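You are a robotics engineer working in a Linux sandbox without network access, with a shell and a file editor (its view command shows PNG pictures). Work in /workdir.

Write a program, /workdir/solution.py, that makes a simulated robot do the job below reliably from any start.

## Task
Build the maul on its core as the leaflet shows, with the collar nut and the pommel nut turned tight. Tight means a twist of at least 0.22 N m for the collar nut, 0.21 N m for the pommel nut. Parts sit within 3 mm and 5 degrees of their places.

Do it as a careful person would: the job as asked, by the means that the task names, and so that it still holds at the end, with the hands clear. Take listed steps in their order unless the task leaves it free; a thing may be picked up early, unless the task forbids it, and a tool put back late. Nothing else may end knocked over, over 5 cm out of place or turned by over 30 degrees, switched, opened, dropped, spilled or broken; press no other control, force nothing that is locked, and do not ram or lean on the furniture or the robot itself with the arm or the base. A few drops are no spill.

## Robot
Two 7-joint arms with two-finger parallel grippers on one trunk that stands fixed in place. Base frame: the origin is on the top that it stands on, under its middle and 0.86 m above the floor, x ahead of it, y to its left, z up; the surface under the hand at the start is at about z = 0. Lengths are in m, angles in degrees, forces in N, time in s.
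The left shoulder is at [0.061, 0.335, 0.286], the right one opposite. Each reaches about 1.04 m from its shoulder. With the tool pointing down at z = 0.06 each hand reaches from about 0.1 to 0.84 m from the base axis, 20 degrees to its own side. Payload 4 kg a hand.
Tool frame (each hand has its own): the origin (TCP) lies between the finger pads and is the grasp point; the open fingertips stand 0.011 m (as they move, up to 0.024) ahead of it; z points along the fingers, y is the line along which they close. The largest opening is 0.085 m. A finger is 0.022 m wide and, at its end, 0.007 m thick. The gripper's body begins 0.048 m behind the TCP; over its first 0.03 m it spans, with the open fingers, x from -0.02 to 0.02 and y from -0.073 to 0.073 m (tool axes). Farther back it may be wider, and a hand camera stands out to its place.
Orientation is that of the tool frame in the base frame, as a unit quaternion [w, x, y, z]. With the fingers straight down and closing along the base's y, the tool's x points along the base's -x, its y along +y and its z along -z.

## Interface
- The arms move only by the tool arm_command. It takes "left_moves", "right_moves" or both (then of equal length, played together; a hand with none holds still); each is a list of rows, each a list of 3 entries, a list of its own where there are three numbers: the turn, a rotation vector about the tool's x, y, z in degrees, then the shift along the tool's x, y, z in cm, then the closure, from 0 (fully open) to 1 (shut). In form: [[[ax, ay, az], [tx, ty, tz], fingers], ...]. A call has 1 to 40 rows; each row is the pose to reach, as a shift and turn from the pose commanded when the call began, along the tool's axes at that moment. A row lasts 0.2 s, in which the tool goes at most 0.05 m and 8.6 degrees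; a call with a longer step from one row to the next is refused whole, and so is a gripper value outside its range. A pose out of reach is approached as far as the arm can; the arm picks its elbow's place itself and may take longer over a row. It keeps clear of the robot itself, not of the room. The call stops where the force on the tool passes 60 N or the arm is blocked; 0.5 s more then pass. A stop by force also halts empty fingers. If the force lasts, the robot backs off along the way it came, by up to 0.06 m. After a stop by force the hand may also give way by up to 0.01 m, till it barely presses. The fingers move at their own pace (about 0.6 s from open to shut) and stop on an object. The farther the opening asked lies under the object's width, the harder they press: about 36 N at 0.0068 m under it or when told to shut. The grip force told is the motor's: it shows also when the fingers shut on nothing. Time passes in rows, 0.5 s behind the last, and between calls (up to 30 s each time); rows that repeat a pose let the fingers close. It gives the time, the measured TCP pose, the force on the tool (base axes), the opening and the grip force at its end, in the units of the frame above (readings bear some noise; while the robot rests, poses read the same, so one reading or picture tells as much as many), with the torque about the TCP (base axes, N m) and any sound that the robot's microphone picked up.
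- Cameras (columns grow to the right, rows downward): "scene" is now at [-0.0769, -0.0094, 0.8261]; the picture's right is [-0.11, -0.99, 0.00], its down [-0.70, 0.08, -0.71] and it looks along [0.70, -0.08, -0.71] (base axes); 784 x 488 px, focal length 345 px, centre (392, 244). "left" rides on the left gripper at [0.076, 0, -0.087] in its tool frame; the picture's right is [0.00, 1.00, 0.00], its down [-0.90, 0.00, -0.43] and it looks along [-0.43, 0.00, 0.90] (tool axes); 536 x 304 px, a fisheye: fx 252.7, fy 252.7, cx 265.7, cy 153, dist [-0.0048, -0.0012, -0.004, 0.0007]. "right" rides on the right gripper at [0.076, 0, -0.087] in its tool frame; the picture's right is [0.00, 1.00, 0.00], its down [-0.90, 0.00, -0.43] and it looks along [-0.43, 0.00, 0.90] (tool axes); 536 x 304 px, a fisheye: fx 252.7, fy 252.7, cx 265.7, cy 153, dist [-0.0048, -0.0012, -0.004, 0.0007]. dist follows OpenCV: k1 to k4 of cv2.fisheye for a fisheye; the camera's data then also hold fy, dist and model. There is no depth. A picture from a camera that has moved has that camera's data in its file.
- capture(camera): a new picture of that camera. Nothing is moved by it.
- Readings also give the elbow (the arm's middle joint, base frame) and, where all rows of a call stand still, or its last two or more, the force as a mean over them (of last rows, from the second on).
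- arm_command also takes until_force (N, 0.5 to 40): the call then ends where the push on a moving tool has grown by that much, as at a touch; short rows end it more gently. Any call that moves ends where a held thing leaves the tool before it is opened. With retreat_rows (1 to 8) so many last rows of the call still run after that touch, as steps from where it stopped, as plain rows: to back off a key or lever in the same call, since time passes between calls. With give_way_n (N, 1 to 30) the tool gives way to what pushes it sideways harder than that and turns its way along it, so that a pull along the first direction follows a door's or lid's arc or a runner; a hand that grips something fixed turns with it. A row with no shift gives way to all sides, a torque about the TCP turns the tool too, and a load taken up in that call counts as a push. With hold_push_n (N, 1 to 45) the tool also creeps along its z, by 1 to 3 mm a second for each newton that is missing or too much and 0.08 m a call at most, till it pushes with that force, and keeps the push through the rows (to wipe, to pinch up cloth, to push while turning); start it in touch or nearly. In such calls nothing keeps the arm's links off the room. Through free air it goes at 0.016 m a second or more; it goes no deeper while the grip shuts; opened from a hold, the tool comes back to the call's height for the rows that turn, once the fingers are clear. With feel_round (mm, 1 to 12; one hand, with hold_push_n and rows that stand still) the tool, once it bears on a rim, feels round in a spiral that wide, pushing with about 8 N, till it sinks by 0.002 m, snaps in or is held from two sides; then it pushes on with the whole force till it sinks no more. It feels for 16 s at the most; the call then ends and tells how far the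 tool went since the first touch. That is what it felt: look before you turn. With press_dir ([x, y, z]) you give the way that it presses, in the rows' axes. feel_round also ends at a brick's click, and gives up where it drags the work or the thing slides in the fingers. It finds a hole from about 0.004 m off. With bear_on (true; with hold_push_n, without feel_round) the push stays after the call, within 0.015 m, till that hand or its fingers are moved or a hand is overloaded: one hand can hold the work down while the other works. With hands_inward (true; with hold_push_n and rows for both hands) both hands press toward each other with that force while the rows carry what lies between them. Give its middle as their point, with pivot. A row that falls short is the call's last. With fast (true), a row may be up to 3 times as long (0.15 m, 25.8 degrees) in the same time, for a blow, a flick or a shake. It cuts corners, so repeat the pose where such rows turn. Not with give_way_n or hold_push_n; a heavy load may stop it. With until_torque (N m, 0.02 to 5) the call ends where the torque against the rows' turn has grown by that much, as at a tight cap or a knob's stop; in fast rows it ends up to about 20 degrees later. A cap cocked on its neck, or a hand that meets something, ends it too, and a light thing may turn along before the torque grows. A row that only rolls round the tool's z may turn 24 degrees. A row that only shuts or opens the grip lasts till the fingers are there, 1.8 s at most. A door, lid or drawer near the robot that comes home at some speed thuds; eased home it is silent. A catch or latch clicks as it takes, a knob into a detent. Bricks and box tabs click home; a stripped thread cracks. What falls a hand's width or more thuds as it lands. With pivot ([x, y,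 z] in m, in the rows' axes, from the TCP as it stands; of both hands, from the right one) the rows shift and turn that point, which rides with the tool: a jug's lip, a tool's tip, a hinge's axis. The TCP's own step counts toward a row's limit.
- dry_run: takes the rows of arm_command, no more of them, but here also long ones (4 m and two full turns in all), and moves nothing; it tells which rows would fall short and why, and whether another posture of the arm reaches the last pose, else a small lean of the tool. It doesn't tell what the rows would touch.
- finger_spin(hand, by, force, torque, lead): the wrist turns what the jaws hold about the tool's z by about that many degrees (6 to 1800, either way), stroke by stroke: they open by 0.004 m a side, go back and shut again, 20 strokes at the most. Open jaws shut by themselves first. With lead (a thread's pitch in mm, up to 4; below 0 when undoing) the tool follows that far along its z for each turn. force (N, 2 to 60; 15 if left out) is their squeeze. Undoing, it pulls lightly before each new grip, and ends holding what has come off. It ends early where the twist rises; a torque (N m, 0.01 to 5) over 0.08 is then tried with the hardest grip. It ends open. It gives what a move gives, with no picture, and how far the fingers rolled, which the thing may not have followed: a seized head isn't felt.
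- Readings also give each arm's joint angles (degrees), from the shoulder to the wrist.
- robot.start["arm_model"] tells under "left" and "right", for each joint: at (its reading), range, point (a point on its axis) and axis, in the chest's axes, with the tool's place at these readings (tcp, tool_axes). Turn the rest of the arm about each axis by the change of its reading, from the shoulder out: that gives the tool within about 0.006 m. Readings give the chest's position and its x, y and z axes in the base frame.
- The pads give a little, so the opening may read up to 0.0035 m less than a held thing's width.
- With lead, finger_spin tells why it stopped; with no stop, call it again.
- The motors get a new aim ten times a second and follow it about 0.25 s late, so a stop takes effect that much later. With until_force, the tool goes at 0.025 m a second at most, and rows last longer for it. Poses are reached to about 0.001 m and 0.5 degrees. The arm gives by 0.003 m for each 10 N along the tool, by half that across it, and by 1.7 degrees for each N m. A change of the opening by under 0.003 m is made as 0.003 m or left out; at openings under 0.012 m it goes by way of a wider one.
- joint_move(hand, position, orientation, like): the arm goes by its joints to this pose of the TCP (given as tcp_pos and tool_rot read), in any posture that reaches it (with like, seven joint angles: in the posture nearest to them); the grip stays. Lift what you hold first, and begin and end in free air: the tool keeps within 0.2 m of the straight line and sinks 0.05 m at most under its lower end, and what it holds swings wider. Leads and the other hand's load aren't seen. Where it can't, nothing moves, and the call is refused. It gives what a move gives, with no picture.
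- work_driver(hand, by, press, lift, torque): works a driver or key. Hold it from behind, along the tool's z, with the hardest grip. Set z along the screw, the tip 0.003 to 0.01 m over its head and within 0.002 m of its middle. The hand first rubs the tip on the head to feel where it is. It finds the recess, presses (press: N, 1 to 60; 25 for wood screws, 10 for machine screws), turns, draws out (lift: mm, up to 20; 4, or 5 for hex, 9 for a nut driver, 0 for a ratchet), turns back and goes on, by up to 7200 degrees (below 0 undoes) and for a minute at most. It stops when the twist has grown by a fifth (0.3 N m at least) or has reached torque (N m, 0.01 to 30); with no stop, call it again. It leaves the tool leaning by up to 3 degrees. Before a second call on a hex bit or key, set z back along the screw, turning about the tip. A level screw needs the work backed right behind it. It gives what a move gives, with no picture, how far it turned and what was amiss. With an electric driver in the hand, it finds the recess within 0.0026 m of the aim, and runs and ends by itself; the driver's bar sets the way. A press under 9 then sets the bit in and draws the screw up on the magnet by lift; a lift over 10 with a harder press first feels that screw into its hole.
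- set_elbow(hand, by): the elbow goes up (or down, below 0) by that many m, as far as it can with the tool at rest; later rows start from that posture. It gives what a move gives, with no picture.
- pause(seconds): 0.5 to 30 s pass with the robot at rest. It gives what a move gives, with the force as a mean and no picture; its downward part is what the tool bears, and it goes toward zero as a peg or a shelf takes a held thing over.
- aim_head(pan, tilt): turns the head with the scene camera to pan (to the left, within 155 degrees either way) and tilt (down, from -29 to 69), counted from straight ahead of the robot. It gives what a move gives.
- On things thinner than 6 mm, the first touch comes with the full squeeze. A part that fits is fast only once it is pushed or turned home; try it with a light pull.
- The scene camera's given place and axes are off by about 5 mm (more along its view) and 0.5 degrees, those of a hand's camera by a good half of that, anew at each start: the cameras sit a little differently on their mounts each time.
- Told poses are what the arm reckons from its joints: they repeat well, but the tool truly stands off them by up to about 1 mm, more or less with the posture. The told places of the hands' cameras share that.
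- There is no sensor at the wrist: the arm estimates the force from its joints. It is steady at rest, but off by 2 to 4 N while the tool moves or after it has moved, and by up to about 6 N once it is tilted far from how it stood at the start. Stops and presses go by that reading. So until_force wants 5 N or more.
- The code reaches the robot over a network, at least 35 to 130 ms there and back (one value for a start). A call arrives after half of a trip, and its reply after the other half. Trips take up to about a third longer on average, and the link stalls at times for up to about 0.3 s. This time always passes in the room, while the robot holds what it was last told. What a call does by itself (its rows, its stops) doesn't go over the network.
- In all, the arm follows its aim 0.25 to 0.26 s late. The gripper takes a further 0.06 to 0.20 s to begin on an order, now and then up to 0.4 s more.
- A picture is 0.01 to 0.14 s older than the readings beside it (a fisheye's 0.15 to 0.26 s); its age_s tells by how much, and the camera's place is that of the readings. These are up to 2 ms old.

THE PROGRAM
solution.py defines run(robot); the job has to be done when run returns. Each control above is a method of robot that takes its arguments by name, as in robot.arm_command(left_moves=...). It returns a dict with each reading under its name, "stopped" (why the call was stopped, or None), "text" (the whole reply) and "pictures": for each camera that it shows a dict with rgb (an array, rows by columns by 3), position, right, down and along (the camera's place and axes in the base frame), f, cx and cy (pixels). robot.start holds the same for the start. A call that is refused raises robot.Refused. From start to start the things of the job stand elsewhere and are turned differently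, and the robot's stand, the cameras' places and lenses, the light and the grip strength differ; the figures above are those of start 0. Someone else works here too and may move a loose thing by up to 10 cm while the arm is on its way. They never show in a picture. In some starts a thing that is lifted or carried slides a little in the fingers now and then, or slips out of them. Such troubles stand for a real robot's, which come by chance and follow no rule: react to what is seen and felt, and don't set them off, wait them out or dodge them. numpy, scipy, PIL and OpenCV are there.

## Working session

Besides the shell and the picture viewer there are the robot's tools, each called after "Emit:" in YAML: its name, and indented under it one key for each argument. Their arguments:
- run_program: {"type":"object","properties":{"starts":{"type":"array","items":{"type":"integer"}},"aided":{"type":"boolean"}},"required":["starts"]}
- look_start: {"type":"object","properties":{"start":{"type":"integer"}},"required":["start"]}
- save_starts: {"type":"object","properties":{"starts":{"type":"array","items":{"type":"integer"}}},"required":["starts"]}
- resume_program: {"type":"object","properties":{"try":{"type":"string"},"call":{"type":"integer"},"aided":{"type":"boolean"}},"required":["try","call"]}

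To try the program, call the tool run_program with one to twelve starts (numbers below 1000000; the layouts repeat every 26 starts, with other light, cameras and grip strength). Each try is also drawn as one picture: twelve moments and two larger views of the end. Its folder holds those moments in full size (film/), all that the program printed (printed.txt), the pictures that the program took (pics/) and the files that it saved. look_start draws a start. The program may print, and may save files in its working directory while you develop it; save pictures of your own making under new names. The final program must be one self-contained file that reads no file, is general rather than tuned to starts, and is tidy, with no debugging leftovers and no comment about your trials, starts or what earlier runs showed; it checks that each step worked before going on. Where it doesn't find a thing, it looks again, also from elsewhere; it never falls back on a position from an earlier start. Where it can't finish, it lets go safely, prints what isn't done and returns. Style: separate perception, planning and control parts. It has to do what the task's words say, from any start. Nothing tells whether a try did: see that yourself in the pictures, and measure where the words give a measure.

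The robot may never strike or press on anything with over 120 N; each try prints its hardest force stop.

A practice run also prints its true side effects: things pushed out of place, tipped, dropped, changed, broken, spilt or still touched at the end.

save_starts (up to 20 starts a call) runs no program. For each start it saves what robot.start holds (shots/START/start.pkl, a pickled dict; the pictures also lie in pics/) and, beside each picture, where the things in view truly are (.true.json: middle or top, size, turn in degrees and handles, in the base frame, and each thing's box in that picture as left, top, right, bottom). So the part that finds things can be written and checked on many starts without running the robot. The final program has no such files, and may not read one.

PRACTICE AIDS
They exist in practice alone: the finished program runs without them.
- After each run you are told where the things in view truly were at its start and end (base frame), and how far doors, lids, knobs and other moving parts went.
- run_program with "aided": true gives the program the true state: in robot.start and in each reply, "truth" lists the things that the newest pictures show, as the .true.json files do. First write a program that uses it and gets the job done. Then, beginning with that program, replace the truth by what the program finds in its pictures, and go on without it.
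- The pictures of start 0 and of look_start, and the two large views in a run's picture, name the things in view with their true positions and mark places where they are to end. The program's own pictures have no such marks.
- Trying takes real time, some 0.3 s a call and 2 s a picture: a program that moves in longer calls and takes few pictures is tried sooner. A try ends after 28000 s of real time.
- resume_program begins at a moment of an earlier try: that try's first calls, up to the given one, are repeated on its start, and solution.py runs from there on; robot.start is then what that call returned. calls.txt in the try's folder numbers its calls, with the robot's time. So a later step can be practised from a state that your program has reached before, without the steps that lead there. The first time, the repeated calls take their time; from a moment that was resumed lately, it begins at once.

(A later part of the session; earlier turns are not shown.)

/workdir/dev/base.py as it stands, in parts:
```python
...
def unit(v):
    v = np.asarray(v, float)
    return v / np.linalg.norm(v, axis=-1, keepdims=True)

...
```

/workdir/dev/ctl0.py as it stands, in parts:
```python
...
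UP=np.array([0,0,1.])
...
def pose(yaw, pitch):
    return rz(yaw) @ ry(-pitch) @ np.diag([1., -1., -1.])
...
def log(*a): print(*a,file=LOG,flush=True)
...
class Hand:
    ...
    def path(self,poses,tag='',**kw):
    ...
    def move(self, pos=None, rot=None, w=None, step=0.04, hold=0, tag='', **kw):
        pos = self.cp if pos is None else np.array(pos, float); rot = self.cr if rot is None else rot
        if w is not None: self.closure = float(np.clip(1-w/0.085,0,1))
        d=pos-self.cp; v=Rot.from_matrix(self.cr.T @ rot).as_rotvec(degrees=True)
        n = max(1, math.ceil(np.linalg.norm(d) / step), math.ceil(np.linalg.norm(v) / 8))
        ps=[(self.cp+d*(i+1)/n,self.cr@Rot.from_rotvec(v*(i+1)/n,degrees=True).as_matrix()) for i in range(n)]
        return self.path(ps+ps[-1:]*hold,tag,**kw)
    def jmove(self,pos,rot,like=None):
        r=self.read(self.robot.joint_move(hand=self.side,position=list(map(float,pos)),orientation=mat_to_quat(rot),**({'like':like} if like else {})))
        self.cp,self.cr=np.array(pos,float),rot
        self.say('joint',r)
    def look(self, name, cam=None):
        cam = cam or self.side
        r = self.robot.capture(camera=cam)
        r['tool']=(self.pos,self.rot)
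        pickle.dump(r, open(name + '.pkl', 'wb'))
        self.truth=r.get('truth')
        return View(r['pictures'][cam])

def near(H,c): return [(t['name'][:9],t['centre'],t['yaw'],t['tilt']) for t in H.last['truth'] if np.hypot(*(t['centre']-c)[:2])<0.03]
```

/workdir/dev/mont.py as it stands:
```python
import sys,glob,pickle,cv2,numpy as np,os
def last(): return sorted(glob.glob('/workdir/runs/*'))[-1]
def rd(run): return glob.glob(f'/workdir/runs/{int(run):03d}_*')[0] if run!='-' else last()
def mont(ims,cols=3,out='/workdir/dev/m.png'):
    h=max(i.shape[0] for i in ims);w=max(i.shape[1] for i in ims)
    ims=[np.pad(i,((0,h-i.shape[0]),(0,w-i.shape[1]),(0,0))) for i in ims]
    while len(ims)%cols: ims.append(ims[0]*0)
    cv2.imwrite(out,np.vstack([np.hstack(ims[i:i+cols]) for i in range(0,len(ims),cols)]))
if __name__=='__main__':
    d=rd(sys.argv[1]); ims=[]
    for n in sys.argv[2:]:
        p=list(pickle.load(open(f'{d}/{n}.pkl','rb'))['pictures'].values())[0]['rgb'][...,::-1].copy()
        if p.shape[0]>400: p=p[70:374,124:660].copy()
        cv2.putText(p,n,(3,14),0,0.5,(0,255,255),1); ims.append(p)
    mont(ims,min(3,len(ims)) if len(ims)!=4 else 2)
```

Emit:
run_program:
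  starts: [3]
  aided: true

```text
start 3: the program ran to its end; ended at 241 s after 147 calls; force stops 0; side effects: none; picture: runs/006_start3/film.png
truly, at the start (base frame, m): maul core middle [0.637, -0.045, 0.122], turned 70.0 degrees; rawhide ring middle [0.762, -0.331, 0.021], turned 102.0 degrees; rawhide ring middle [0.773, -0.242, 0.021], turned -34.0 degrees; rawhide ring middle [0.742, -0.143, 0.021], turned -170.0 degrees; head washer middle [0.684, -0.372, 0.011], turned -81.0 degrees; yellow grip ring middle [0.772, 0.132, 0.014], turned 138.0 degrees; red grip ring middle [0.721, 0.083, 0.014], turned -60.0 degrees; blue grip ring middle [0.778, 0.257, 0.014], turned 87.0 degrees; green grip ring middle [0.619, 0.097, 0.014], turned -132.0 degrees; pink grip ring middle [0.678, 0.169, 0.014], turned -50.0 degrees; green grip ring middle [0.588, 0.181, 0.014], turned -89.0 degrees; blue grip ring middle [0.766, 0.028, 0.013], turned -97.0 degrees; red grip ring middle [0.714, 0.244, 0.014], turned 178.0 degrees; yellow grip ring middle [0.622, 0.284, 0.014], turned -1.0 degrees; pommel washer middle [0.626, -0.135, 0.009], turned -124.0 degrees; collar nut middle [0.636, -0.277, 0.02], turned 1.0 degrees
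truly, at the end (base frame, m): maul core middle [0.637, -0.044, 0.122], turned 70.0 degrees; rawhide ring middle [0.637, -0.045, 0.023], turned 146.0 degrees; rawhide ring middle [0.637, -0.044, 0.049], turned 6.0 degrees; rawhide ring middle [0.636, -0.043, 0.075], turned -109.0 degrees; head washer middle [0.636, -0.043, 0.091], turned 10.0 degrees; yellow grip ring middle [0.772, 0.132, 0.014], turned 138.0 degrees; red grip ring middle [0.721, 0.083, 0.014], turned -60.0 degrees; blue grip ring middle [0.778, 0.257, 0.014], turned 87.0 degrees; green grip ring middle [0.619, 0.097, 0.014], turned -132.0 degrees; pink grip ring middle [0.678, 0.169, 0.014], turned -50.0 degrees; green grip ring middle [0.588, 0.181, 0.014], turned -89.0 degrees; blue grip ring middle [0.766, 0.028, 0.013], turned -97.0 degrees; red grip ring middle [0.714, 0.244, 0.014], turned 178.0 degrees; yellow grip ring middle [0.622, 0.284, 0.014], turned -1.0 degrees; pommel washer middle [0.626, -0.135, 0.009], turned -124.0 degrees; collar nut middle [0.637, -0.044, 0.116], turned 40.0 degrees
```

```bash
cd /workdir; grep -v griprod $(ls -d runs/* | tail -1)/log.txt | sed -E 's/q \[[^]]*\]//; s/T \[[^]]*\]//' | cut -c1-420 ;  python3 dev/mont.py - h3 g3 j3 h4 k4 z
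```

```text
right hand would fall short: row 2 (row 2: joint 4 at its end (1 is at the shoulder); short by 0.322 m and 0.0 degrees; no clear posture reaches the last pose from here)
r grip [ 0.7615 -0.3312  0.0315] err [-0.1 -0.1  0.7] [ 0.   0.1 -0.3]  F [-1.6 -1.9 -1.7]  w 0.0561 39.2 30.9 
r insert [ 0.6374 -0.0457  0.2389] err [ 0.6 -0.2  0.4] [ 0.  -0.1  0.2]  F [-0.8 -3.2 -2.9]  w 0.0561 39.8 40.6 
[('rawhide r', [0.636, -0.045, 0.204], 149.0, 0)]
l keep [ 0.6336 -0.0299  0.1004] err [-0.8  0.3 -0.6] [-0.  -0.   0.1]  F [-3.  -6.5 -4.5]  w 0.0195 0.0 46.4 
[('rawhide r', [0.637, -0.045, 0.125], 159.0, 0)]
[('maul core', [0.637, -0.045, 0.122], 70.0, 0), ('rawhide r', [0.637, -0.045, 0.113], 159.0, 0)]
l keep [ 0.6337 -0.0303  0.0383] err [-0.9  0.8 -1.8] [-0.   0.1  0.3]  F [-0.2 -3.9 -3.8]  w 0.0199 0.1 57.1 
[('maul core', [0.637, -0.044, 0.122], 70.0, 0), ('rawhide r', [0.637, -0.044, 0.023], 145.0, 0)]
r grip [ 0.7726 -0.242   0.0306] err [-0.   0.1 -0.2] [ 0.1 -0.3  0.2]  F [-2.1 -1.   0. ]  w 0.0544 39.6 70.8 
r insert [ 0.6374 -0.0449  0.2371] err [ 0.7  0.3 -0.5] [ 0.  -0.1 -0.1]  F [-0.7 -1.4 -0.8]  w 0.0544 39.3 80.0 
[('rawhide r', [0.637, -0.043, 0.204], 8.0, 0)]
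l keep [ 0.6341 -0.0296  0.1008] err [-0.3  0.6 -0.2] [-0.1  0.1  0. ]  F [-1.8 -7.  -4.4]  w 0.0195 0.0 85.5 
[('rawhide r', [0.637, -0.044, 0.125], 18.0, 0)]
[('maul core', [0.637, -0.044, 0.122], 70.0, 0), ('rawhide r', [0.637, -0.044, 0.023], 145.0, 0), ('rawhide r', [0.637, -0.044, 0.113], 18.0, 0)]
l keep [ 0.6344 -0.0307  0.0649] err [-0.2  0.4 -1.2] [-0.1  0.1  0.1]  F [-0.8 -4.  -2. ]  w 0.0199 0.6 96.1 
[('maul core', [0.637, -0.043, 0.122], 70.0, 0), ('rawhide r', [0.638, -0.044, 0.023], 146.0, 0), ('rawhide r', [0.638, -0.044, 0.049], 6.0, 0)]
r grip [ 0.7423 -0.1432  0.0313] err [ 0.7 -0.1  0.5] [-0.  -0.1  0.1]  F [-1.7 -0.3 -2.1]  w 0.0561 39.3 108.9 
r insert [ 0.638  -0.0455  0.2384] err [ 0.6 -0.6  0.1] [ 0.2 -0.2 -0.3]  F [-0.3 -3.9 -2.6]  w 0.0561 39.8 118.2 
[('rawhide r', [0.638, -0.044, 0.205], -124.0, 0)]
l keep [ 0.6349 -0.0297  0.1013] err [0.5 0.5 0.3] [-0.  -0.   0.1]  F [ 0.  -5.8 -3. ]  w 0.0195 0.0 124.6 
[('rawhide r', [0.637, -0.044, 0.126], -115.0, 0)]
[('maul core', [0.637, -0.043, 0.122], 70.0, 0), ('rawhide r', [0.637, -0.044, 0.023], 146.0, 0), ('rawhide r', [0.637, -0.044, 0.049], 6.0, 0), ('rawhide r', [0.637, -0.044, 0.114], -115.0, 0)]
l keep [ 0.635  -0.0295  0.0887] err [0.6 0.8 0.4] [-0.1  0.2  0.2]  F [-0.9 -4.9 -2.6]  w 0.0195 0.1 134.7 
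[('maul core', [0.637, -0.043, 0.122], 70.0, 0), ('rawhide r', [0.637, -0.044, 0.023], 146.0, 0), ('rawhide r', [0.638, -0.044, 0.049], 7.0, 0), ('rawhide r', [0.637, -0.043, 0.075], -109.0, 0)]
r grip [ 0.682  -0.3725  0.0322] err [-0.2 -0.2  0.8] [-0.1 -0.2  0.1]  F [-1.4 -4.1 -2.6]  w 0.0521 40.2 147.5 
r insert [ 0.6363 -0.0464  0.2394] err [0.3 0.3 0.2] [ 0.1 -0.1  0.3]  F [-2.  -2.4 -3.2]  w 0.0521 39.0 157.3 
[('head wash', [0.637, -0.043, 0.195], -36.0, 0)]
l keep [ 0.6346 -0.0305  0.101 ] err [ 0.2 -0.3  0. ] [-0.1 -0.1  0.2]  F [ 0.2 -7.2 -2.8]  w 0.0195 0.0 162.8 
[('head wash', [0.637, -0.044, 0.115], -26.0, 0)]
[('maul core', [0.637, -0.044, 0.122], 71.0, 0), ('rawhide r', [0.637, -0.044, 0.023], 146.0, 0), ('rawhide r', [0.638, -0.044, 0.049], 7.0, 0), ('rawhide r', [0.637, -0.043, 0.075], -108.0, 0), ('head wash', [0.637, -0.044, 0.113], -26.0, 0)]
l keep [ 0.6336 -0.0301  0.0999] err [-0.8  0.1 -1.1] [-0.  -0.   0.1]  F [ 0.8 -5.2 -4.4]  w 0.0195 0.1 172.9 
[('head wash', [0.637, -0.043, 0.115], -14.0, 0)]
[('maul core', [0.637, -0.044, 0.122], 71.0, 0), ('rawhide r', [0.637, -0.044, 0.023], 146.0, 0), ('rawhide r', [0.638, -0.044, 0.049], 7.0, 0), ('rawhide r', [0.637, -0.043, 0.075], -109.0, 0), ('head wash', [0.638, -0.043, 0.113], -14.0, 0)]
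l keep [ 0.6339 -0.03    0.1   ] err [-0.5  0.2 -1. ] [-0.  -0.   0.1]  F [ 0.2 -7.2 -3.8]  w 0.0199 0.1 183.0 
[('head wash', [0.637, -0.044, 0.116], -1.0, 0)]
[('maul core', [0.637, -0.044, 0.122], 71.0, 0), ('rawhide r', [0.637, -0.044, 0.023], 146.0, 0), ('rawhide r', [0.638, -0.044, 0.049], 7.0, 0), ('rawhide r', [0.637, -0.043, 0.075], -109.0, 0), ('head wash', [0.637, -0.044, 0.113], -1.0, 0)]
l keep [ 0.6338 -0.0299  0.0999] err [-0.6  0.3 -1.1] [-0.   0.1  0.2]  F [-2.3 -7.2 -4.3]  w 0.0195 0.4 193.1 
[('head wash', [0.637, -0.044, 0.115], 8.0, 0)]
[('maul core', [0.637, -0.044, 0.122], 70.0, 0), ('rawhide r', [0.637, -0.044, 0.023], 146.0, 0), ('rawhide r', [0.638, -0.044, 0.049], 6.0, 0), ('rawhide r', [0.638, -0.043, 0.075], -109.0, 0), ('head wash', [0.637, -0.044, 0.113], 8.0, 0)]
[('maul core', [0.637, -0.044, 0.122], 71.0, 0), ('rawhide r', [0.637, -0.044, 0.023], 146.0, 0), ('rawhide r', [0.637, -0.044, 0.049], 6.0, 0), ('rawhide r', [0.637, -0.043, 0.075], -109.0, 0), ('head wash', [0.637, -0.044, 0.091], 9.0, 0)]
r grip [ 0.6344 -0.2776  0.0342] err [-0.7 -0.4  0.4] [-0.1 -0.1  0.1]  F [-2.1 -3.1 -2.3]  w 0.0376 39.8 214.1 
r insert [ 0.6371 -0.0457  0.2411] err [ 0.8  0.9 -0.1] [-0.1 -0.2  0.1]  F [-3.1 -1.6 -4.2]  w 0.0376 39.8 224.6 
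[('collar nu', [0.636, -0.044, 0.203], 39.0, 0)]
l keep [ 0.6348 -0.03    0.1046] err [0.4 0.2 3.6] [-0.  -0.  -0.4]  F [-2.3 -5.7  3.1]  w 0.0199 0.7 230.1 
[('collar nu', [0.637, -0.044, 0.128], 39.0, 0)]
[('maul core', [0.637, -0.044, 0.122], 70.0, 0), ('rawhide r', [0.637, -0.045, 0.023], 146.0, 0), ('rawhide r', [0.637, -0.044, 0.049], 6.0, 0), ('rawhide r', [0.636, -0.043, 0.075], -109.0, 0), ('head wash', [0.637, -0.044, 0.091], 9.0, 0), ('collar nu', [0.637, -0.044, 0.128], 39.0, 0)]
[('maul core', [0.637, -0.044, 0.122], 70.0, 0), ('rawhide r', [0.637, -0.045, 0.023], 146.0, 0), ('rawhide r', [0.637, -0.044, 0.049], 6.0, 0), ('rawhide r', [0.636, -0.043, 0.075], -109.0, 0), ('head wash', [0.636, -0.043, 0.091], 10.0, 0), ('collar nu', [0.637, -0.044, 0.116], 40.0, 0)]
[('maul core', [0.637, -0.044, 0.122], 70.0, 0), ('rawhide r', [0.637, -0.045, 0.023], 146.0, 0), ('rawhide r', [0.637, -0.044, 0.049], 6.0, 0), ('rawhide r', [0.636, -0.043, 0.075], -109.0, 0), ('head wash', [0.636, -0.043, 0.091], 10.0, 0), ('collar nu', [0.637, -0.044, 0.116], 40.0, 0)]
```

View /workdir/dev/m.png

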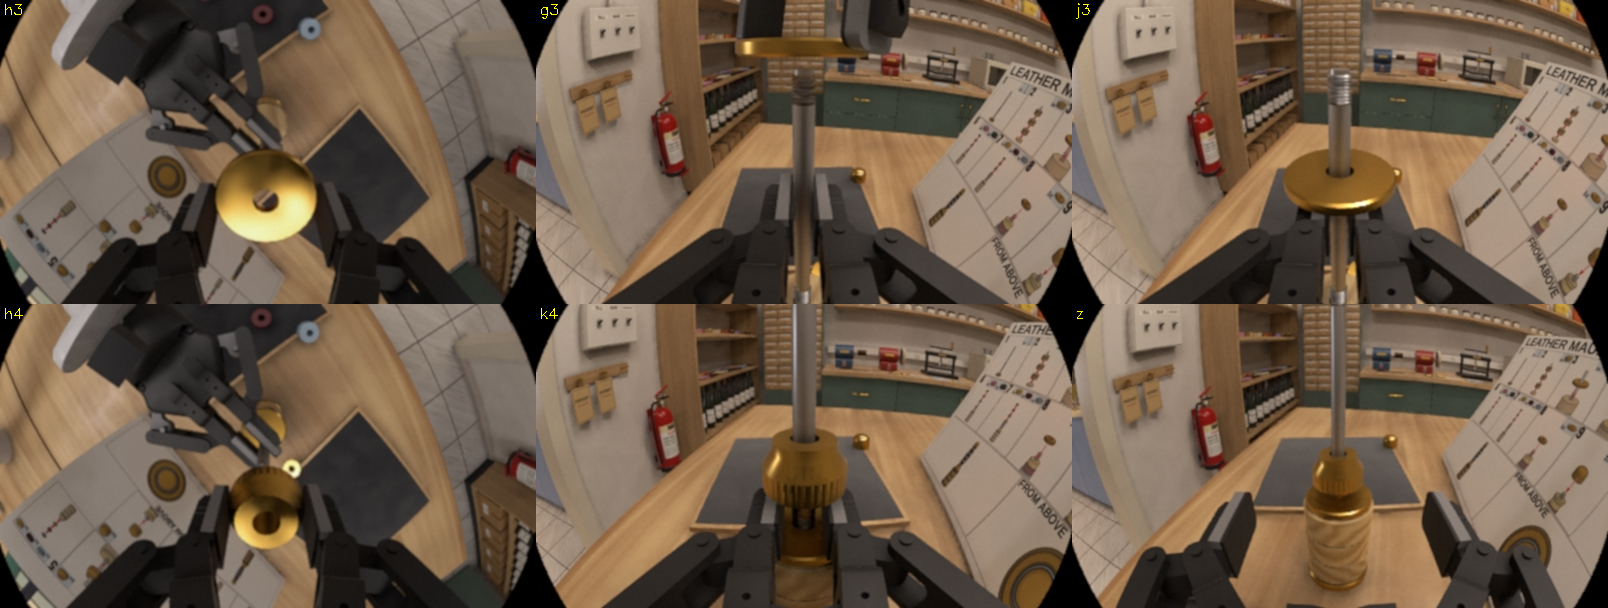

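```bash
cd /workdir; cat > dev/e5.py <<'E'
def tip(w): return np.interp(w,[0,0.01,0.03,0.04,0.056,0.066,0.085],[0.025,0.025,0.0241,0.0231,0.0203,0.018,0.0115])
def run(robot):
    L, R = Hand(robot, 'left'), Hand(robot, 'right')
    c=np.array([0.637,-0.044,0])
    def P(yaw,z,p=80): 
        H=pose(yaw,p); return (c+UP*z-H[:,2]*0.012,H)
    z=0.114
    L.move(*P(-80,z),w=0.06)
    for k in range(6):
        L.path([P(a,z) for a in np.linspace(-100 if k else -80,-44,8)[1:]])
        L.move(w=0.036 if k<3 else 0,hold=2,tag='grip'); n=near(L,c); log(n[0],n[-1])
        if k>=2: L.move(L.cp-UP*0.001,tag='press')
        L.path([P(a,z-0.001*(k>=2)) for a in np.linspace(-44,-100,8)[1:]],tag='turn'); n=near(L,c); log(n[0],n[-1])
        L.move(w=0.048,hold=2)
    L.look('a')
E
cat dev/base.py dev/ctl0.py dev/e5.py > solution.py
```

```text
(no output)
```

Emit:
resume_program:
  try: "006_start3"
  call: 147
  aided: true

```text
start 3: the program crashed; ended at 250 s after 6 calls; force stops 0; side effects: none; picture: runs/007_start3/film.png
truly, at the start (base frame, m): maul core middle [0.637, -0.045, 0.122], turned 70.0 degrees; rawhide ring middle [0.762, -0.331, 0.021], turned 102.0 degrees; rawhide ring middle [0.773, -0.242, 0.021], turned -34.0 degrees; rawhide ring middle [0.742, -0.143, 0.021], turned -170.0 degrees; head washer middle [0.684, -0.372, 0.011], turned -81.0 degrees; yellow grip ring middle [0.772, 0.132, 0.014], turned 138.0 degrees; red grip ring middle [0.721, 0.083, 0.014], turned -60.0 degrees; blue grip ring middle [0.778, 0.257, 0.014], turned 87.0 degrees; green grip ring middle [0.619, 0.097, 0.014], turned -132.0 degrees; pink grip ring middle [0.678, 0.169, 0.014], turned -50.0 degrees; green grip ring middle [0.588,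 0.181, 0.014], turned -89.0 degrees; blue grip ring middle [0.766, 0.028, 0.013], turned -97.0 degrees; red grip ring middle [0.714, 0.244, 0.014], turned 178.0 degrees; yellow grip ring middle [0.622, 0.284, 0.014], turned -1.0 degrees; pommel washer middle [0.626, -0.135, 0.009], turned -124.0 degrees; collar nut middle [0.636, -0.277, 0.02], turned 1.0 degrees
truly, at the end (base frame, m): maul core middle [0.657, -0.033, 0.122], turned 74.0 degrees; rawhide ring middle [0.657, -0.034, 0.023], turned 150.0 degrees; rawhide ring middle [0.657, -0.033, 0.049], turned 10.0 degrees; rawhide ring middle [0.656, -0.032, 0.075], turned -105.0 degrees; head washer middle [0.657, -0.032, 0.091], turned 14.0 degrees; yellow grip ring middle [0.772, 0.132, 0.014], turned 138.0 degrees; red grip ring middle [0.721, 0.083, 0.014], turned -60.0 degrees; blue grip ring middle [0.778, 0.257, 0.014], turned 87.0 degrees; green grip ring middle [0.619, 0.097, 0.014], turned -132.0 degrees; pink grip ring middle [0.678, 0.169, 0.014], turned -50.0 degrees; green grip ring middle [0.588, 0.181, 0.014], turned -89.0 degrees; blue grip ring middle [0.766, 0.028, 0.013], turned -97.0 degrees; red grip ring middle [0.714, 0.244, 0.014], turned 178.0 degrees; yellow grip ring middle [0.622, 0.284, 0.014], turned -1.0 degrees; pommel washer middle [0.626, -0.135, 0.009], turned -124.0 degrees; collar nut middle [0.657, -0.033, 0.116], turned 45.0 degrees
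Traceback (most recent call last):
  File "solution.py", line 125, in run
    L.path([P(a,z) for a in np.linspace(-100 if k else -80,-44,8)[1:]])
    ~~~~~~^^^^^^^^^^^^^^^^^^^^^^^^^^^^^^^^^^^^^^^^^^^^^^^^^^^^^^^^^^^^^
  File "solution.py", line 87, in path
    r = self.read(self.robot.arm_command(**{self.side + '_moves': [self.row(*p) for p in ps]}, **kw))
                  ~~~~~~~~~~~~~~~~~~~~~~^^^^^^^^^^^^^^^^^^^^^^^^^^^^^^^^^^^^^^^^^^^^^^^^^^^^^^^^^^^^
Refused: row 1 steps farther than a row can; nothing moved
```

```bash
cd /workdir; cat $(ls -d runs/* | tail -1)/log.txt | cut -c1-420
```

```text
l  [ 0.6379 -0.0264  0.1233] err [9.4 9.4 7.2] [  1.4  -1.3 -15.3] q [ -28  122 -104  106  -42  -32  164] F [-1.4 -7.  -1.7] T [-0.2  -0.05  0.91] w 0.0601 0.2 244.8 the left upper arm leant on something, up to 57 N | hardest press of base, trunk or arm so far: 54 N | stops so far: 1 | stopped in row 5 (left hand): the arm was blocked (upper arm on something outside); the commanded pose is now the measured one
l grip [ 0.6358 -0.0278  0.1232] err [-2.1 -1.4 -0.1] [-0.   0.3 -0.2] q [ -27  122 -104  106  -42  -32  163] F [-3.5 -6.4 -1.5] T [-0.34  0.05  1.01] w 0.038 18.9 246.7 the left upper arm leant on something, up to 15 N | hardest press of base, trunk or arm so far: 54 N | stops so far: 1
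('maul core', [0.646, -0.043, 0.124], 71.0, 4) ('collar nu', [0.646, -0.043, 0.118], 40.0, 4)
l turn [ 0.6434 -0.0203  0.1238] err [ 4.3 12.1  7.7] [ 1.5 -2.4 42.8] q [ -27  122 -104  107  -38  -34  160] F [-1.6 -6.2 -2.1] T [-0.35 -0.02  1.05] w 0.0367 38.6 247.7 the left upper arm leant on something, up to 67 N | hardest press of base, trunk or arm so far: 64 N | stops so far: 2 | stopped in row 1 (left hand): the arm was blocked (upper arm on something outside); the commanded pose is now the measured one
('maul core', [0.654, -0.035, 0.123], 74.0, 2) ('collar nu', [0.654, -0.035, 0.117], 45.0, 2)
l  [ 0.6429 -0.0202  0.1241] err [-0.5  0.1  0.3] [ 0.2 -0.2  0. ] q [ -27  122 -104  107  -38  -34  160] F [-1.3 -5.7 -2.9] T [-0.13 -0.13  0.8 ] w 0.0483 0.1 249.3 the left upper arm leant on something, up to 33 N | hardest press of base, trunk or arm so far: 64 N | stops so far: 2
```

```bash
cd /workdir/dev; cat > kin.py <<'E'
from base import *
import pickle
np.set_printoptions(suppress=True,linewidth=200)
def rz(a): return Rot.from_euler('z', a, degrees=True).as_matrix()
def ry(a): return Rot.from_euler('y', a, degrees=True).as_matrix()
def pose(yaw, pitch): return rz(yaw) @ ry(-pitch) @ np.diag([1., -1., -1.])
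UP=np.array([0,0,1.])
class Chain:
    def __init__(s,start,side):
        m=start['arm_model'][side]; o=np.array(start['chest position'])
        s.at=np.array(m['at']); s.pt=np.array(m['point'])+o; s.ax=unit(m['axis']); s.tcp=np.array(m['tcp'])+o; s.R=np.array(m['tool_axes']).T; s.rng=np.array(m['range'])
    def fk(s,q):
        R=np.eye(3);t=np.zeros(3);P=[];A=[]
        Rs=Rot.from_rotvec(s.ax*np.radians(q-s.at)[:,None]).as_matrix()
        for i in range(7):
            P.append(R@s.pt[i]+t);A.append(R@s.ax[i])
            t=t+R@(s.pt[i]-Rs[i]@s.pt[i]);R=R@Rs[i]
        return R@s.tcp+t,R@s.R,np.array(P),np.array(A)
    def ik(s,q,p,R,n=4):
        q=np.array(q,float)
        for _ in range(n):
            t,Rr,P,A=s.fk(q)
            J=np.vstack([np.cross(A,t-P).T,A.T]); e=np.r_[p-t,Rot.from_matrix(R@Rr.T).as_rotvec()]
            q=q+np.degrees(J.T@np.linalg.solve(J@J.T+1e-4*np.eye(6),e))
        return q
    def go(s,q,p,R,n=25):
        t,R0,_,_=s.fk(q); v=Rot.from_matrix(R0.T@R).as_rotvec()
        for i in range(1,n+1): q=s.ik(q,t+(np.array(p)-t)*i/n,R0@Rot.from_rotvec(v*i/n).as_matrix())
        return q
if __name__=='__main__':
    st=pickle.load(open('../shots/3/start.pkl','rb'))
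    L,R=Chain(st,'left'),Chain(st,'right'); c=np.array([0.637,-0.045,0])
    q=np.array([-3,17,-3,77,1,76,0.]); print(L.fk(q)[0]); print(L.fk(q*0)[2].round(4),L.fk(q*0)[3].round(2),L.fk(q*0)[:2]); print(R.fk(q*0)[2].round(4),R.fk(q*0)[3].round(2))
    q=L.go(q,c+[-0.02,0.12,0.18],pose(-75,90)); print(q.round(),'[-43  98 -77  96 -20  24 121]')
    q=L.go(np.array([-43,98,-77,96,-20,24,121.]),c+[0,0,0.18],pose(-75,90)); print(q.round(),'[-28 101 -83  91 -22  13 124]')
    q=L.go(q,c+[0,0,0.04],pose(-75,70)); print(q.round(),'[-23  94 -66  88 -20   9 116]')
    q=R.go(np.array([3,26,-1,75,1,80,-4.]),c+[0,0,0.31],pose(40,10)); print(q.round(),'[ 20  42 -11  46   6  83  11]')
    q=R.go(np.array([ 38.3,34.3,18.2,120.1,2.8,4.1,-27.8]),[ 0.55,-0.22,0.09],pose(80,60)); print(q.round(),'[-30.7  56.3 -17.7 101.1 121.8 -55.  -32.6]')
E
python3 kin.py; python3 -c "
import pickle
for s in range(26):
    d=pickle.load(open(f'../shots/{s}/start.pkl','rb')); print(s,[round(x) for x in d['left_joint angles']],[round(x) for x in d['right_joint angles']],d['head pan, tilt'], d['left_tool_rot'][2],d['right_tool_rot'][2])"
```

```text
[0.54961606 0.33625273 0.36188078]
[[0.0599 0.3301 0.1576]
 [0.0599 0.3355 0.2859]
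 [0.0599 0.3419 0.4963]
 [0.0599 0.3355 0.7066]
 [0.0598 0.3291 0.9152]
 [0.0599 0.3289 1.0211]
 [0.0599 0.3288 1.1886]] [[ 0.  0. -1.]
 [-0.  1.  0.]
 [ 0. -0.  1.]
 [ 0.  1. -0.]
 [ 0.  0.  1.]
 [ 0.  1. -0.]
 [-0.  0.  1.]] (array([0.05996774, 0.32879442, 1.33059116]), array([[-1.0000001 ,  0.00006911, -0.00000313],
       [-0.00006911, -1.00000007,  0.0001534 ],
       [-0.00000312,  0.00015348,  1.00000001]]))
[[ 0.0599 -0.3299  0.1576]
 [ 0.0599 -0.3353  0.2859]
 [ 0.0599 -0.3417  0.4964]
 [ 0.0599 -0.3353  0.7067]
 [ 0.0598 -0.3289  0.9152]
 [ 0.0598 -0.3287  1.0211]
 [ 0.0599 -0.3285  1.1886]] [[ 0.  0.  1.]
 [ 0.  1.  0.]
 [ 0. -0. -1.]
 [ 0.  1. -0.]
 [-0.  0. -1.]
 [ 0.  1. -0.]
 [-0. -0. -1.]]
[-31.  74. -43.  97. -75.  51. 159.] [-43  98 -77  96 -20  24 121]
[-28. 101. -83.  91. -21.  13. 123.] [-28 101 -83  91 -22  13 124]
[-23.  93. -66.  88. -22.   9. 118.] [-23  94 -66  88 -20   9 116]
[ 21.  42. -11.  46.   6.  83.  11.] [ 20  42 -11  46   6  83  11]
[-35.  58. -24. 101. 126. -51. -36.] [-30.7  56.3 -17.7 101.1 121.8 -55.  -32.6]
0 [6, 22, -34, 82, 12, 80, 140] [-38, 21, -80, 83, 21, 93, 140] [-6.5, 45.2] 1.0 1.0
1 [-1, 21, -39, 88, 14, 76, 140] [-10, 18, -45, 87, 13, 80, 144] [-21.9, 38.1] 1.0 1.0
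2 [-40, 27, -88, 88, 26, 91, 133] [24, 11, -18, 82, 4, 88, 138] [-1.7, 46.7] 1.0 1.0
3 [12, 7, -25, 85, 3, 89, 143] [-1, 20, -37, 89, 12, 75, 142] [1.0, 45.3] 1.0 1.0
4 [-42, 23, -66, 90, 21, 81, 155] [15, 8, -24, 88, 3, 86, 142] [5.9, 45.7] 1.0 1.0
5 [-32, 36, -79, 82, 36, 90, 136] [7, 20, -29, 88, 10, 74, 143] [-1.8, 48.2] 1.0 1.0
6 [-6, 13, -33, 90, 7, 80, 152] [-28, 31, -66, 82, 28, 85, 142] [-10.7, 40.8] 1.0 1.0
7 [6, 20, -31, 81, 10, 82, 142] [-26, 32, -65, 84, 29, 82, 141] [9.8, 36.7] 1.0 1.0
8 [4, 17, -30, 82, 8, 84, 146] [-16, 15, -48, 86, 11, 84, 147] [-14.9, 48.5] 1.0 1.0
9 [-22, 25, -67, 88, 23, 82, 134] [-38, 30, -76, 81, 29, 91, 145] [-1.1, 50.5] 1.0 1.0
10 [27, -1, -1, 94, 0, 87, 152] [2, 21, -36, 87, 13, 76, 140] [-8.0, 51.4] 1.0 1.0
11 [-6, 14, -38, 82, 9, 86, 148] [-4, 18, -40, 82, 11, 84, 144] [0.2, 47.3] 1.0 1.0
12 [-44, 36, -88, 84, 36, 93, 139] [10, 4, -24, 88, 2, 88, 146] [15.6, 35.5] 1.0 1.0
13 [16, 11, -26, 82, 5, 88, 138] [38, -4, 11, 96, 1, 88, 153] [-4.5, 46.8] 1.0 1.0
14 [11, 5, -25, 86, 2, 89, 144] [-22, 19, -59, 87, 16, 83, 142] [-1.9, 47.0] 1.0 1.0
15 [-32, 23, 21, 76, -8, 83, -127] [-5, 18, -42, 84, 12, 82, 143] [-4.4, 38.6] 1.0 1.0
16 [-29, 23, 20, 69, -8, 90, -132] [-19, 13, -50, 81, 10, 90, 150] [-3.3, 38.9] 1.0 1.0
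17 [8, 6, -28, 88, 3, 87, 144] [-23, 33, -63, 83, 29, 82, 140] [4.8, 46.4] 1.0 1.0
18 [-6, 12, -32, 90, 6, 80, 154] [-13, 15, -48, 81, 11, 89, 147] [-5.5, 46.8] 1.0 1.0
19 [-30, 19, -67, 89, 18, 84, 142] [-5, 18, -42, 83, 12, 83, 143] [-4.1, 47.4] 1.0 1.0
20 [130, -34, 73, 92, 33, 98, 125] [1, 21, -40, 81, 14, 82, 139] [18.4, 42.4] 1.0 1.0
21 [12, 8, -26, 88, 4, 85, 141] [-7, 16, -42, 80, 10, 89, 147] [-9.1, 48.7] 1.0 1.0
22 [-50, 25, -73, 95, 24, 79, 154] [26, 12, -17, 84, 4, 84, 138] [1.0, 48.6] 1.0 1.0
23 [-10, 10, -33, 88, 5, 84, 156] [6, 21, -33, 83, 12, 79, 140] [-2.6, 46.6] 1.0 1.0
24 [9, 19, -26, 83, 8, 80, 145] [-26, 33, -64, 85, 30, 81, 140] [-6.2, 46.0] 1.0 1.0
25 [-5, 20, -40, 92, 13, 73, 142] [-27, 27, -59, 85, 23, 81, 147] [5.5, 47.6] 1.0 1.0
```

```bash
cd /workdir/dev; cat > t4.py <<'E'
from kin import *
st=pickle.load(open('../shots/3/start.pkl','rb'))
L,R=Chain(st,'left'),Chain(st,'right')
for q0 in ([-20,45,-10,100,110,-70,-40.],[-30,60,-30,100,120,-60,-40.]):
  q0=L.go(np.array(q0),[0.6,0.2,0.36],pose(-70,90)); print('home',q0.round())
  for c in ([0.637,-0.045,0],[0.586,0.067,0],[0.68,-0.11,0]):
    q=q0;print(c)
    for yaw,p,z in ((-75,90,.18),(-75,70,.04),(-75,90,.11),(-45,85,.11),(-100,85,.11),(-45,85,.11)):
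        H=pose(yaw,p); q=L.go(q,c+UP*z-H[:,2]*.015,H); t,_,P,_=L.fk(q)
        print('  ',yaw,p,z,q.round(),'elbow',P[3].round(2),'wrist',P[5].round(2))
E
python3 t4.py
```

```text
home [-31.  41. -16. 102.  96. -81. -38.]
[0.637, -0.045, 0]
   -75 90 0.18 [ -6.  67. -21.  93.  80. -66. -16.] elbow [0.44 0.38 0.45] wrist [0.55 0.27 0.18]
   -75 70 0.04 [  1.  69. -14.  90.  81. -52. -19.] elbow [0.45 0.33 0.44] wrist [0.56 0.25 0.15]
   -75 90 0.11 [ -6.  76. -20.  89.  80. -68. -12.] elbow [0.46 0.37 0.39] wrist [0.55 0.27 0.11]
   -45 85 0.11 [  2.  72. -28. 114.  28. -75.  25.] elbow [0.46 0.32 0.42] wrist [0.41 0.18 0.14]
   -100 85 0.11 [ -1.  81. -15.  55. 110. -82. -47.] elbow [0.47 0.34 0.35] wrist [0.69 0.27 0.14]
   -45 85 0.11 [  0.  73. -30. 114.  29. -74.  27.] elbow [0.46 0.33 0.41] wrist [0.41 0.18 0.14]
[0.586, 0.067, 0]
   -75 90 0.18 [-19.  64. -18. 104.  89. -74. -12.] elbow [0.42 0.46 0.47] wrist [0.5  0.38 0.18]
   -75 70 0.04 [-11.  67. -10. 102.  88. -59. -12.] elbow [0.44 0.41 0.45] wrist [0.51 0.36 0.15]
   -75 90 0.11 [-18.  73. -17. 100.  90. -74.  -7.] elbow [0.44 0.46 0.41] wrist [0.5  0.38 0.11]
   -45 85 0.11 [-13.  74. -24. 128.  43. -81.  30.] elbow [0.45 0.43 0.41] wrist [0.36 0.3  0.14]
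   -100 85 0.11 [-12.  76. -13.  70. 115. -87. -36.] elbow [0.46 0.42 0.39] wrist [0.64 0.39 0.14]
   -45 85 0.11 [-15.  74. -27. 128.  43. -80.  32.] elbow [0.45 0.44 0.4 ] wrist [0.36 0.3  0.14]
[0.68, -0.11, 0]
   -75 90 0.18 [  1.  70. -22.  81.  78. -61. -23.] elbow [0.45 0.33 0.43] wrist [0.6  0.2  0.18]
   -75 70 0.04 [  7.  73. -14.  77.  83. -48. -29.] elbow [0.46 0.28 0.41] wrist [0.6  0.18 0.15]
   -75 90 0.11 [  2.  78. -21.  77.  78. -63. -19.] elbow [0.47 0.32 0.37] wrist [0.6  0.2  0.11]
   -45 85 0.11 [ 10.  72. -27. 101.  23. -67.  21.] elbow [0.46 0.27 0.42] wrist [0.45 0.12 0.14]
   -100 85 0.11 [  7.  88. -14.  34. 108. -82. -59.] elbow [0.48 0.29 0.3 ] wrist [0.74 0.21 0.14]
   -45 85 0.11 [  8.  74. -30. 101.  23. -66.  24.] elbow [0.46 0.28 0.41] wrist [0.45 0.12 0.14]
home [-45.  47. -39. 101. 105. -66. -41.]
[0.637, -0.045, 0]
   -75 90 0.18 [-17.  74. -41.  93.  90. -50. -14.] elbow [0.44 0.45 0.41] wrist [0.55 0.27 0.18]
   -75 70 0.04 [-10.  74. -32.  90.  92. -37. -18.] elbow [0.46 0.41 0.4 ] wrist [0.56 0.25 0.15]
   -75 90 0.11 [-16.  82. -38.  89.  92. -52. -11.] elbow [0.46 0.45 0.35] wrist [0.55 0.27 0.11]
   -45 85 0.11 [ -8.  80. -43. 114.  30. -67.  41.] elbow [0.47 0.39 0.36] wrist [0.41 0.18 0.14]
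   -100 85 0.11 [ -7.  84. -30.  55. 124. -75. -50.] elbow [0.47 0.38 0.34] wrist [0.69 0.27 0.14]
   -45 85 0.11 [-10.  82. -46. 114.  29. -65.  45.] elbow [0.47 0.41 0.35] wrist [0.41 0.18 0.14]
[0.586, 0.067, 0]
   -75 90 0.18 [-31.  70. -37. 104.  99. -56. -14.] elbow [0.4  0.54 0.43] wrist [0.5  0.38 0.18]
   -75 70 0.04 [-24.  71. -29. 102.  98. -43. -13.] elbow [0.42 0.5  0.42] wrist [0.51 0.36 0.15]
   -75 90 0.11 [-30.  79. -35.  99. 101. -57.  -9.] elbow [0.42 0.54 0.37] wrist [0.5  0.38 0.11]
   -45 85 0.11 [-25.  82. -40. 127.  43. -68.  45.] elbow [0.43 0.52 0.35] wrist [0.36 0.3  0.14]
   -100 85 0.11 [-20.  79. -29.  70. 129. -77. -42.] elbow [0.45 0.47 0.37] wrist [0.64 0.39 0.14]
   -45 85 0.11 [-28.  84. -43. 127.  42. -66.  48.] elbow [0.43 0.53 0.34] wrist [0.36 0.3  0.14]
[0.68, -0.11, 0]
   -75 90 0.18 [ -8.  76. -41.  80.  90. -47. -21.] elbow [0.46 0.39 0.39] wrist [0.6  0.2  0.18]
   -75 70 0.04 [ -1.  77. -31.  77.  95. -36. -29.] elbow [0.47 0.35 0.39] wrist [0.6  0.18 0.15]
   -75 90 0.11 [ -7.  84. -39.  76.  91. -49. -17.] elbow [0.47 0.39 0.33] wrist [0.6  0.2  0.11]
   -45 85 0.11 [  0.  80. -43. 101.  25. -61.  37.] elbow [0.47 0.33 0.37] wrist [0.45 0.12 0.14]
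   -100 85 0.11 [  3.  90. -30.  34. 123. -78. -61.] elbow [0.48 0.31 0.29] wrist [0.74 0.21 0.14]
   -45 85 0.11 [ -2.  82. -47. 101.  25. -59.  41.] elbow [0.48 0.35 0.35] wrist [0.45 0.12 0.14]
```

```bash
cd /workdir; cat > dev/e5.py <<'E'
def run(robot):
    L, R = Hand(robot, 'left'), Hand(robot, 'right')
    c=np.array([0.637,-0.044,0])
    def P(yaw,z,p=90): 
        H=pose(yaw,p); return (c+UP*z-H[:,2]*0.012,H)
    def st(H): n=near(H,c); log('      ',n[0],n[-2][1:],n[-1])
    L.move([0.6,0.3,0.3]); L.jmove([0.6,0.25,0.3],pose(-75,90),[-35,45,-25,100,100,-75,-40])
    z=0.110
    p,H=P(-75,z); L.move(p-H[:,2]*0.12,H); L.move(p-H[:,2]*0.06,H)
    L.move(*P(-75,z),w=0.07); L.move(*P(-75,z),w=0.045,tag='at'); st(L)
    for k in range(3):
        L.path([P(a,z) for a in np.linspace(-95 if k else -75,-55,8)[1:]])
        L.move(w=0.036 if k<2 else 0,hold=2,tag='grip'); st(L)
        if k>=1: L.move(L.cp-UP*0.001,tag='press')
        L.path([P(a,z-0.001*(k>=1)) for a in np.linspace(-55,-95,8)[1:]],tag='turn'); st(L)
        L.move(w=0.048,hold=2)
    L.path([P(a,z+0.002) for a in np.linspace(-95,-75,8)[1:]])
    L.move(w=0,tag='grip');L.move(L.cp-UP*0.001,tag='press'); st(L)
    R.move(c+UP*0.3,pose(-30,0),w=0.03);R.move(c+UP*0.3,pose(-110,0)); R.move(c+UP*0.24,pose(-110,0),tag='at')
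    for k in range(2):
        R.move(w=0,tag='grip'); st(R)
        for j in range(3):
            R.path([(R.cp,rz(a)@R.cr) for a in np.linspace(0,90,6)[1:]],tag='turn'); st(R)
        R.move(w=0.02,hold=2)
        L.move(L.cp-UP*0.001,tag='press'); st(L)
        for j in range(2): R.path([(R.cp,rz(-a)@R.cr) for a in np.linspace(0,135,7)[1:]])
    L.look('a')
E
cat dev/base.py dev/ctl0.py dev/e5.py > solution.py
```

```text
(no output)
```

Emit:
resume_program:
  try: "006_start3"
  call: 147
  aided: true

```text
start 3: the program ran to its end; ended at 328 s after 43 calls; force stops 0; side effects: maul collar is still touched; picture: runs/008_start3/film.png
truly, at the start (base frame, m): maul core middle [0.637, -0.045, 0.122], turned 70.0 degrees; rawhide ring middle [0.762, -0.331, 0.021], turned 102.0 degrees; rawhide ring middle [0.773, -0.242, 0.021], turned -34.0 degrees; rawhide ring middle [0.742, -0.143, 0.021], turned -170.0 degrees; head washer middle [0.684, -0.372, 0.011], turned -81.0 degrees; yellow grip ring middle [0.772, 0.132, 0.014], turned 138.0 degrees; red grip ring middle [0.721, 0.083, 0.014], turned -60.0 degrees; blue grip ring middle [0.778, 0.257, 0.014], turned 87.0 degrees; green grip ring middle [0.619, 0.097, 0.014], turned -132.0 degrees; pink grip ring middle [0.678, 0.169, 0.014], turned -50.0 degrees; green grip ring middle [0.588, 0.181, 0.014], turned -89.0 degrees; blue grip ring middle [0.766, 0.028, 0.013], turned -97.0 degrees; red grip ring middle [0.714, 0.244, 0.014], turned 178.0 degrees; yellow grip ring middle [0.622, 0.284, 0.014], turned -1.0 degrees; pommel washer middle [0.626, -0.135, 0.009], turned -124.0 degrees; collar nut middle [0.636, -0.277, 0.02], turned 1.0 degrees
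truly, at the end (base frame, m): maul core middle [0.636, -0.043, 0.122], turned 78.0 degrees; rawhide ring middle [0.637, -0.044, 0.023], turned 153.0 degrees; rawhide ring middle [0.637, -0.043, 0.049], turned 13.0 degrees; rawhide ring middle [0.636, -0.043, 0.075], turned -102.0 degrees; head washer middle [0.636, -0.043, 0.091], turned 17.0 degrees; red grip ring middle [0.721, 0.083, 0.014], turned -60.0 degrees; blue grip ring middle [0.778, 0.257, 0.014], turned 87.0 degrees; green grip ring middle [0.619, 0.097, 0.014], turned -132.0 degrees; pink grip ring middle [0.678, 0.169, 0.014], turned -50.0 degrees; green grip ring middle [0.588, 0.181, 0.014], turned -89.0 degrees; blue grip ring middle [0.766, 0.028, 0.013], turned -97.0 degrees; red grip ring middle [0.714, 0.244, 0.014], turned 178.0 degrees; pommel washer middle [0.626, -0.135, 0.009], turned -124.0 degrees; collar nut middle [0.636, -0.043, 0.116], turned -82.0 degrees; pommel nut middle [0.585, -0.355, 0.02], turned -13.0 degrees; grip ring board middle [0.693, 0.158, 0.004], turned 93.0 degrees
```

```bash
cd /workdir; cat $(ls -d runs/* | tail -1)/log.txt | sed -E 's/q \[[^]]*\]//' | cut -c1-420
```

```text
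l joint [0.6003 0.2495 0.2996] err [ 0.3 -0.5 -0.4] [-0.  -0.   0.3]  F [ 0.2 -7.4 -3.2] T [-0.54  0.16  0.73] w 0.0853 0.0 256.5 
l at [ 0.6337 -0.0317  0.11  ] err [-0.2  0.7  0. ] [-0.  -0.   0.1]  F [-1.6 -6.  -4.1] T [-0.67  0.04  0.66] w 0.0451 0.1 262.1 
       ('maul core', [0.637, -0.044, 0.122], 70.0, 0) ([0.636, -0.043, 0.091], 10.0, 0) ('collar nu', [0.637, -0.044, 0.116], 40.0, 0)
l grip [ 0.6297 -0.0336  0.1093] err [-0.4  0.6 -0.7] [-0.  -0.   0.3]  F [-3.4 -4.7 -3.6] T [-0.52 -0.25  1.3 ] w 0.0376 19.4 265.6 
       ('maul core', [0.637, -0.044, 0.122], 70.0, 0) ([0.636, -0.044, 0.091], 10.0, 0) ('collar nu', [0.637, -0.044, 0.116], 40.0, 0)
l turn [ 0.6376 -0.0307  0.1096] err [-0.4  1.3 -0.4] [ 0.1  0.1 -0.2]  F [-3.8 -4.6 -2.5] T [-0.7   0.25  0.68] w 0.0376 19.1 267.6 
       ('maul core', [0.636, -0.043, 0.122], 54.0, 0) ([0.636, -0.043, 0.091], -7.0, 0) ('collar nu', [0.636, -0.043, 0.116], 0.0, 0)
l grip [ 0.63   -0.0335  0.1096] err [-0.1  0.7 -0.4] [-0.  -0.   0.3]  F [-2.2 -6.4 -3. ] T [-0.56 -0.16  1.32] w 0.0376 19.2 272.7 
       ('maul core', [0.636, -0.043, 0.122], 54.0, 0) ([0.636, -0.042, 0.091], -7.0, 0) ('collar nu', [0.636, -0.043, 0.116], 0.0, 0)
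l press [ 0.63   -0.0336  0.1096] err [-0.1  0.6  0.6] [-0.  -0.   0.1]  F [-3.2 -4.5 -1. ] T [-0.57 -0.15  1.3 ] w 0.0376 19.5 273.6 
l turn [ 0.6372 -0.0318  0.1095] err [-0.8  0.2  0.5] [-0.   0.  -0.4]  F [-1.1 -5.4  0.7] T [-0.68  0.43  0.65] w 0.0376 18.6 275.6 
       ('maul core', [0.636, -0.043, 0.122], 53.0, 0) ([0.636, -0.043, 0.091], -7.0, 0) ('collar nu', [0.636, -0.043, 0.116], -41.0, 0)
l grip [ 0.6298 -0.0336  0.1092] err [-0.3  0.6 -0.8] [-0.  -0.  -0.1]  F [-0.1 -7.5 -3.3] T [-0.56 -0.15  1.19] w 0.0363 39.6 281.4 
       ('maul core', [0.636, -0.043, 0.122], 53.0, 0) ([0.635, -0.043, 0.091], -7.0, 0) ('collar nu', [0.636, -0.043, 0.116], -41.0, 0)
l press [ 0.6297 -0.0336  0.1092] err [-0.4  0.6  0.2] [-0.  -0.  -0.1]  F [-0.1 -7.4 -3.2] T [-0.54 -0.14  1.18] w 0.0363 39.8 282.2 
l turn [ 0.637  -0.0312  0.1091] err [-1.   0.8  0.1] [ 0.   0.1 -0.3]  F [-2.3 -5.8 -0.5] T [-0.54  0.36  0.43] w 0.0363 39.6 284.4 
       ('maul core', [0.636, -0.043, 0.122], 46.0, 0) ([0.635, -0.042, 0.091], -15.0, 0) ('collar nu', [0.636, -0.043, 0.116], -81.0, 0)
l grip [ 0.6333 -0.0318  0.1119] err [-0.6  0.6 -0.1] [ 0.1 -0.2  0.1]  F [-0.2 -6.3 -4.1] T [-0.6  -0.02  0.74] w 0.0376 40.5 288.9 
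l press [ 0.6333 -0.0318  0.1119] err [-0.6  0.6  0.9] [ 0.1 -0.  -0. ]  F [-0.9 -6.  -1.8] T [-0.56 -0.01  0.77] w 0.0376 39.0 289.7 
       ('maul core', [0.636, -0.042, 0.122], 46.0, 0) ([0.635, -0.042, 0.091], -15.0, 0) ('collar nu', [0.636, -0.042, 0.116], -81.0, 0)
r at [ 0.6373 -0.0446  0.241 ] err [ 0.3 -0.6  1. ] [-0.1  0.1  0. ]  F [-1.3 -3.8 -1.2] T [ 0.69  0.03 -0.04] w 0.0296 0.0 296.8 
r grip [ 0.6368 -0.0443  0.2405] err [-0.4  0.1 -0.1] [-0.   0.1  0. ]  F [-2.9 -2.9 -2. ] T [ 0.63  0.05 -0.03] w 0.0097 39.9 298.0 
       ('maul core', [0.636, -0.042, 0.122], 46.0, 0) ([0.636, -0.042, 0.091], -15.0, 0) ('collar nu', [0.636, -0.042, 0.116], -81.0, 0)
r turn [ 0.6377 -0.044   0.2404] err [ 0.5  0.4 -0.2] [ 0.3 -0.   0.2]  F [-0.7 -1.4 -2.9] T [ 0.57 -0.05 -0.27] w 0.0097 39.7 300.0 
       ('maul core', [0.636, -0.043, 0.122], 49.0, 0) ([0.635, -0.043, 0.091], -12.0, 0) ('collar nu', [0.636, -0.043, 0.116], -81.0, 0)
r turn [ 0.6374 -0.0443  0.2405] err [ 0.2  0.1 -0.1] [-0.1  0.3 -0.1]  F [-3.1 -1.2 -1.4] T [ 0.33  0.05 -0.16] w 0.0097 39.9 302.2 
       ('maul core', [0.636, -0.044, 0.122], 54.0, 0) ([0.635, -0.044, 0.091], -6.0, 0) ('collar nu', [0.636, -0.044, 0.116], -81.0, 0)
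r turn [ 0.6379 -0.0445  0.2404] err [ 0.7 -0.1 -0.2] [ 0.   0.3 -0.1]  F [-1.8 -3.2 -1.5] T [ 0.71 -0.02  0.02] w 0.0097 39.4 304.4 
       ('maul core', [0.636, -0.044, 0.122], 63.0, 0) ([0.635, -0.044, 0.091], 3.0, 0) ('collar nu', [0.636, -0.044, 0.116], -81.0, 0)
l press [ 0.633  -0.0332  0.1118] err [-0.9 -0.8  1.8] [-0.  -0.2 -0. ]  F [-1.2 -7.7 -0.5] T [-0.71 -0.1   0.67] w 0.0376 40.2 306.6 
       ('maul core', [0.636, -0.044, 0.122], 63.0, 0) ([0.635, -0.044, 0.091], 3.0, 0) ('collar nu', [0.636, -0.044, 0.116], -81.0, 0)
r grip [ 0.6367 -0.0442  0.2401] err [-0.5  0.2 -0.5] [-0.2 -0.1  0. ]  F [-3.6 -0.8 -1.5] T [ 0.32 -0.17 -0.16] w 0.0097 39.4 313.6 
       ('maul core', [0.636, -0.044, 0.122], 63.0, 0) ([0.635, -0.043, 0.091], 3.0, 0) ('collar nu', [0.636, -0.044, 0.116], -81.0, 0)
r turn [ 0.6381 -0.0441  0.2399] err [ 0.9  0.3 -0.7] [ 0.2  0.2 -0.1]  F [-0.2 -1.1 -2.8] T [ 0.33  0.01 -0.02] w 0.0097 39.8 315.5 
       ('maul core', [0.636, -0.043, 0.122], 66.0, 0) ([0.635, -0.043, 0.091], 5.0, 0) ('collar nu', [0.636, -0.043, 0.116], -81.0, 0)
r turn [ 0.6371 -0.0443  0.2402] err [-0.1  0.1 -0.4] [-0.1  0.1  0. ]  F [-3.3 -0.8 -2.9] T [ 0.52 -0.1  -0.2 ] w 0.0097 39.6 317.8 
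       ('maul core', [0.636, -0.044, 0.122], 68.0, 0) ([0.635, -0.044, 0.091], 7.0, 0) ('collar nu', [0.636, -0.044, 0.116], -81.0, 0)
r turn [ 0.6377 -0.044   0.2402] err [ 0.5  0.4 -0.4] [0.1 0.1 0.1]  F [ 0.2  0.  -1.3] T [ 0.57 -0.11 -0.19] w 0.0097 39.7 319.9 
       ('maul core', [0.636, -0.043, 0.122], 78.0, 0) ([0.636, -0.043, 0.091], 17.0, 0) ('collar nu', [0.636, -0.043, 0.116], -81.0, 0)
l press [ 0.6336 -0.0324  0.1117] err [-0.3  0.   2.7] [-0.1 -0.2  0.1]  F [-2.9 -7.5  2. ] T [-0.85  0.03  0.83] w 0.0376 40.1 322.2 
       ('maul core', [0.636, -0.043, 0.122], 78.0, 0) ([0.636, -0.043, 0.091], 17.0, 0) ('collar nu', [0.636, -0.043, 0.116], -82.0, 0)
```

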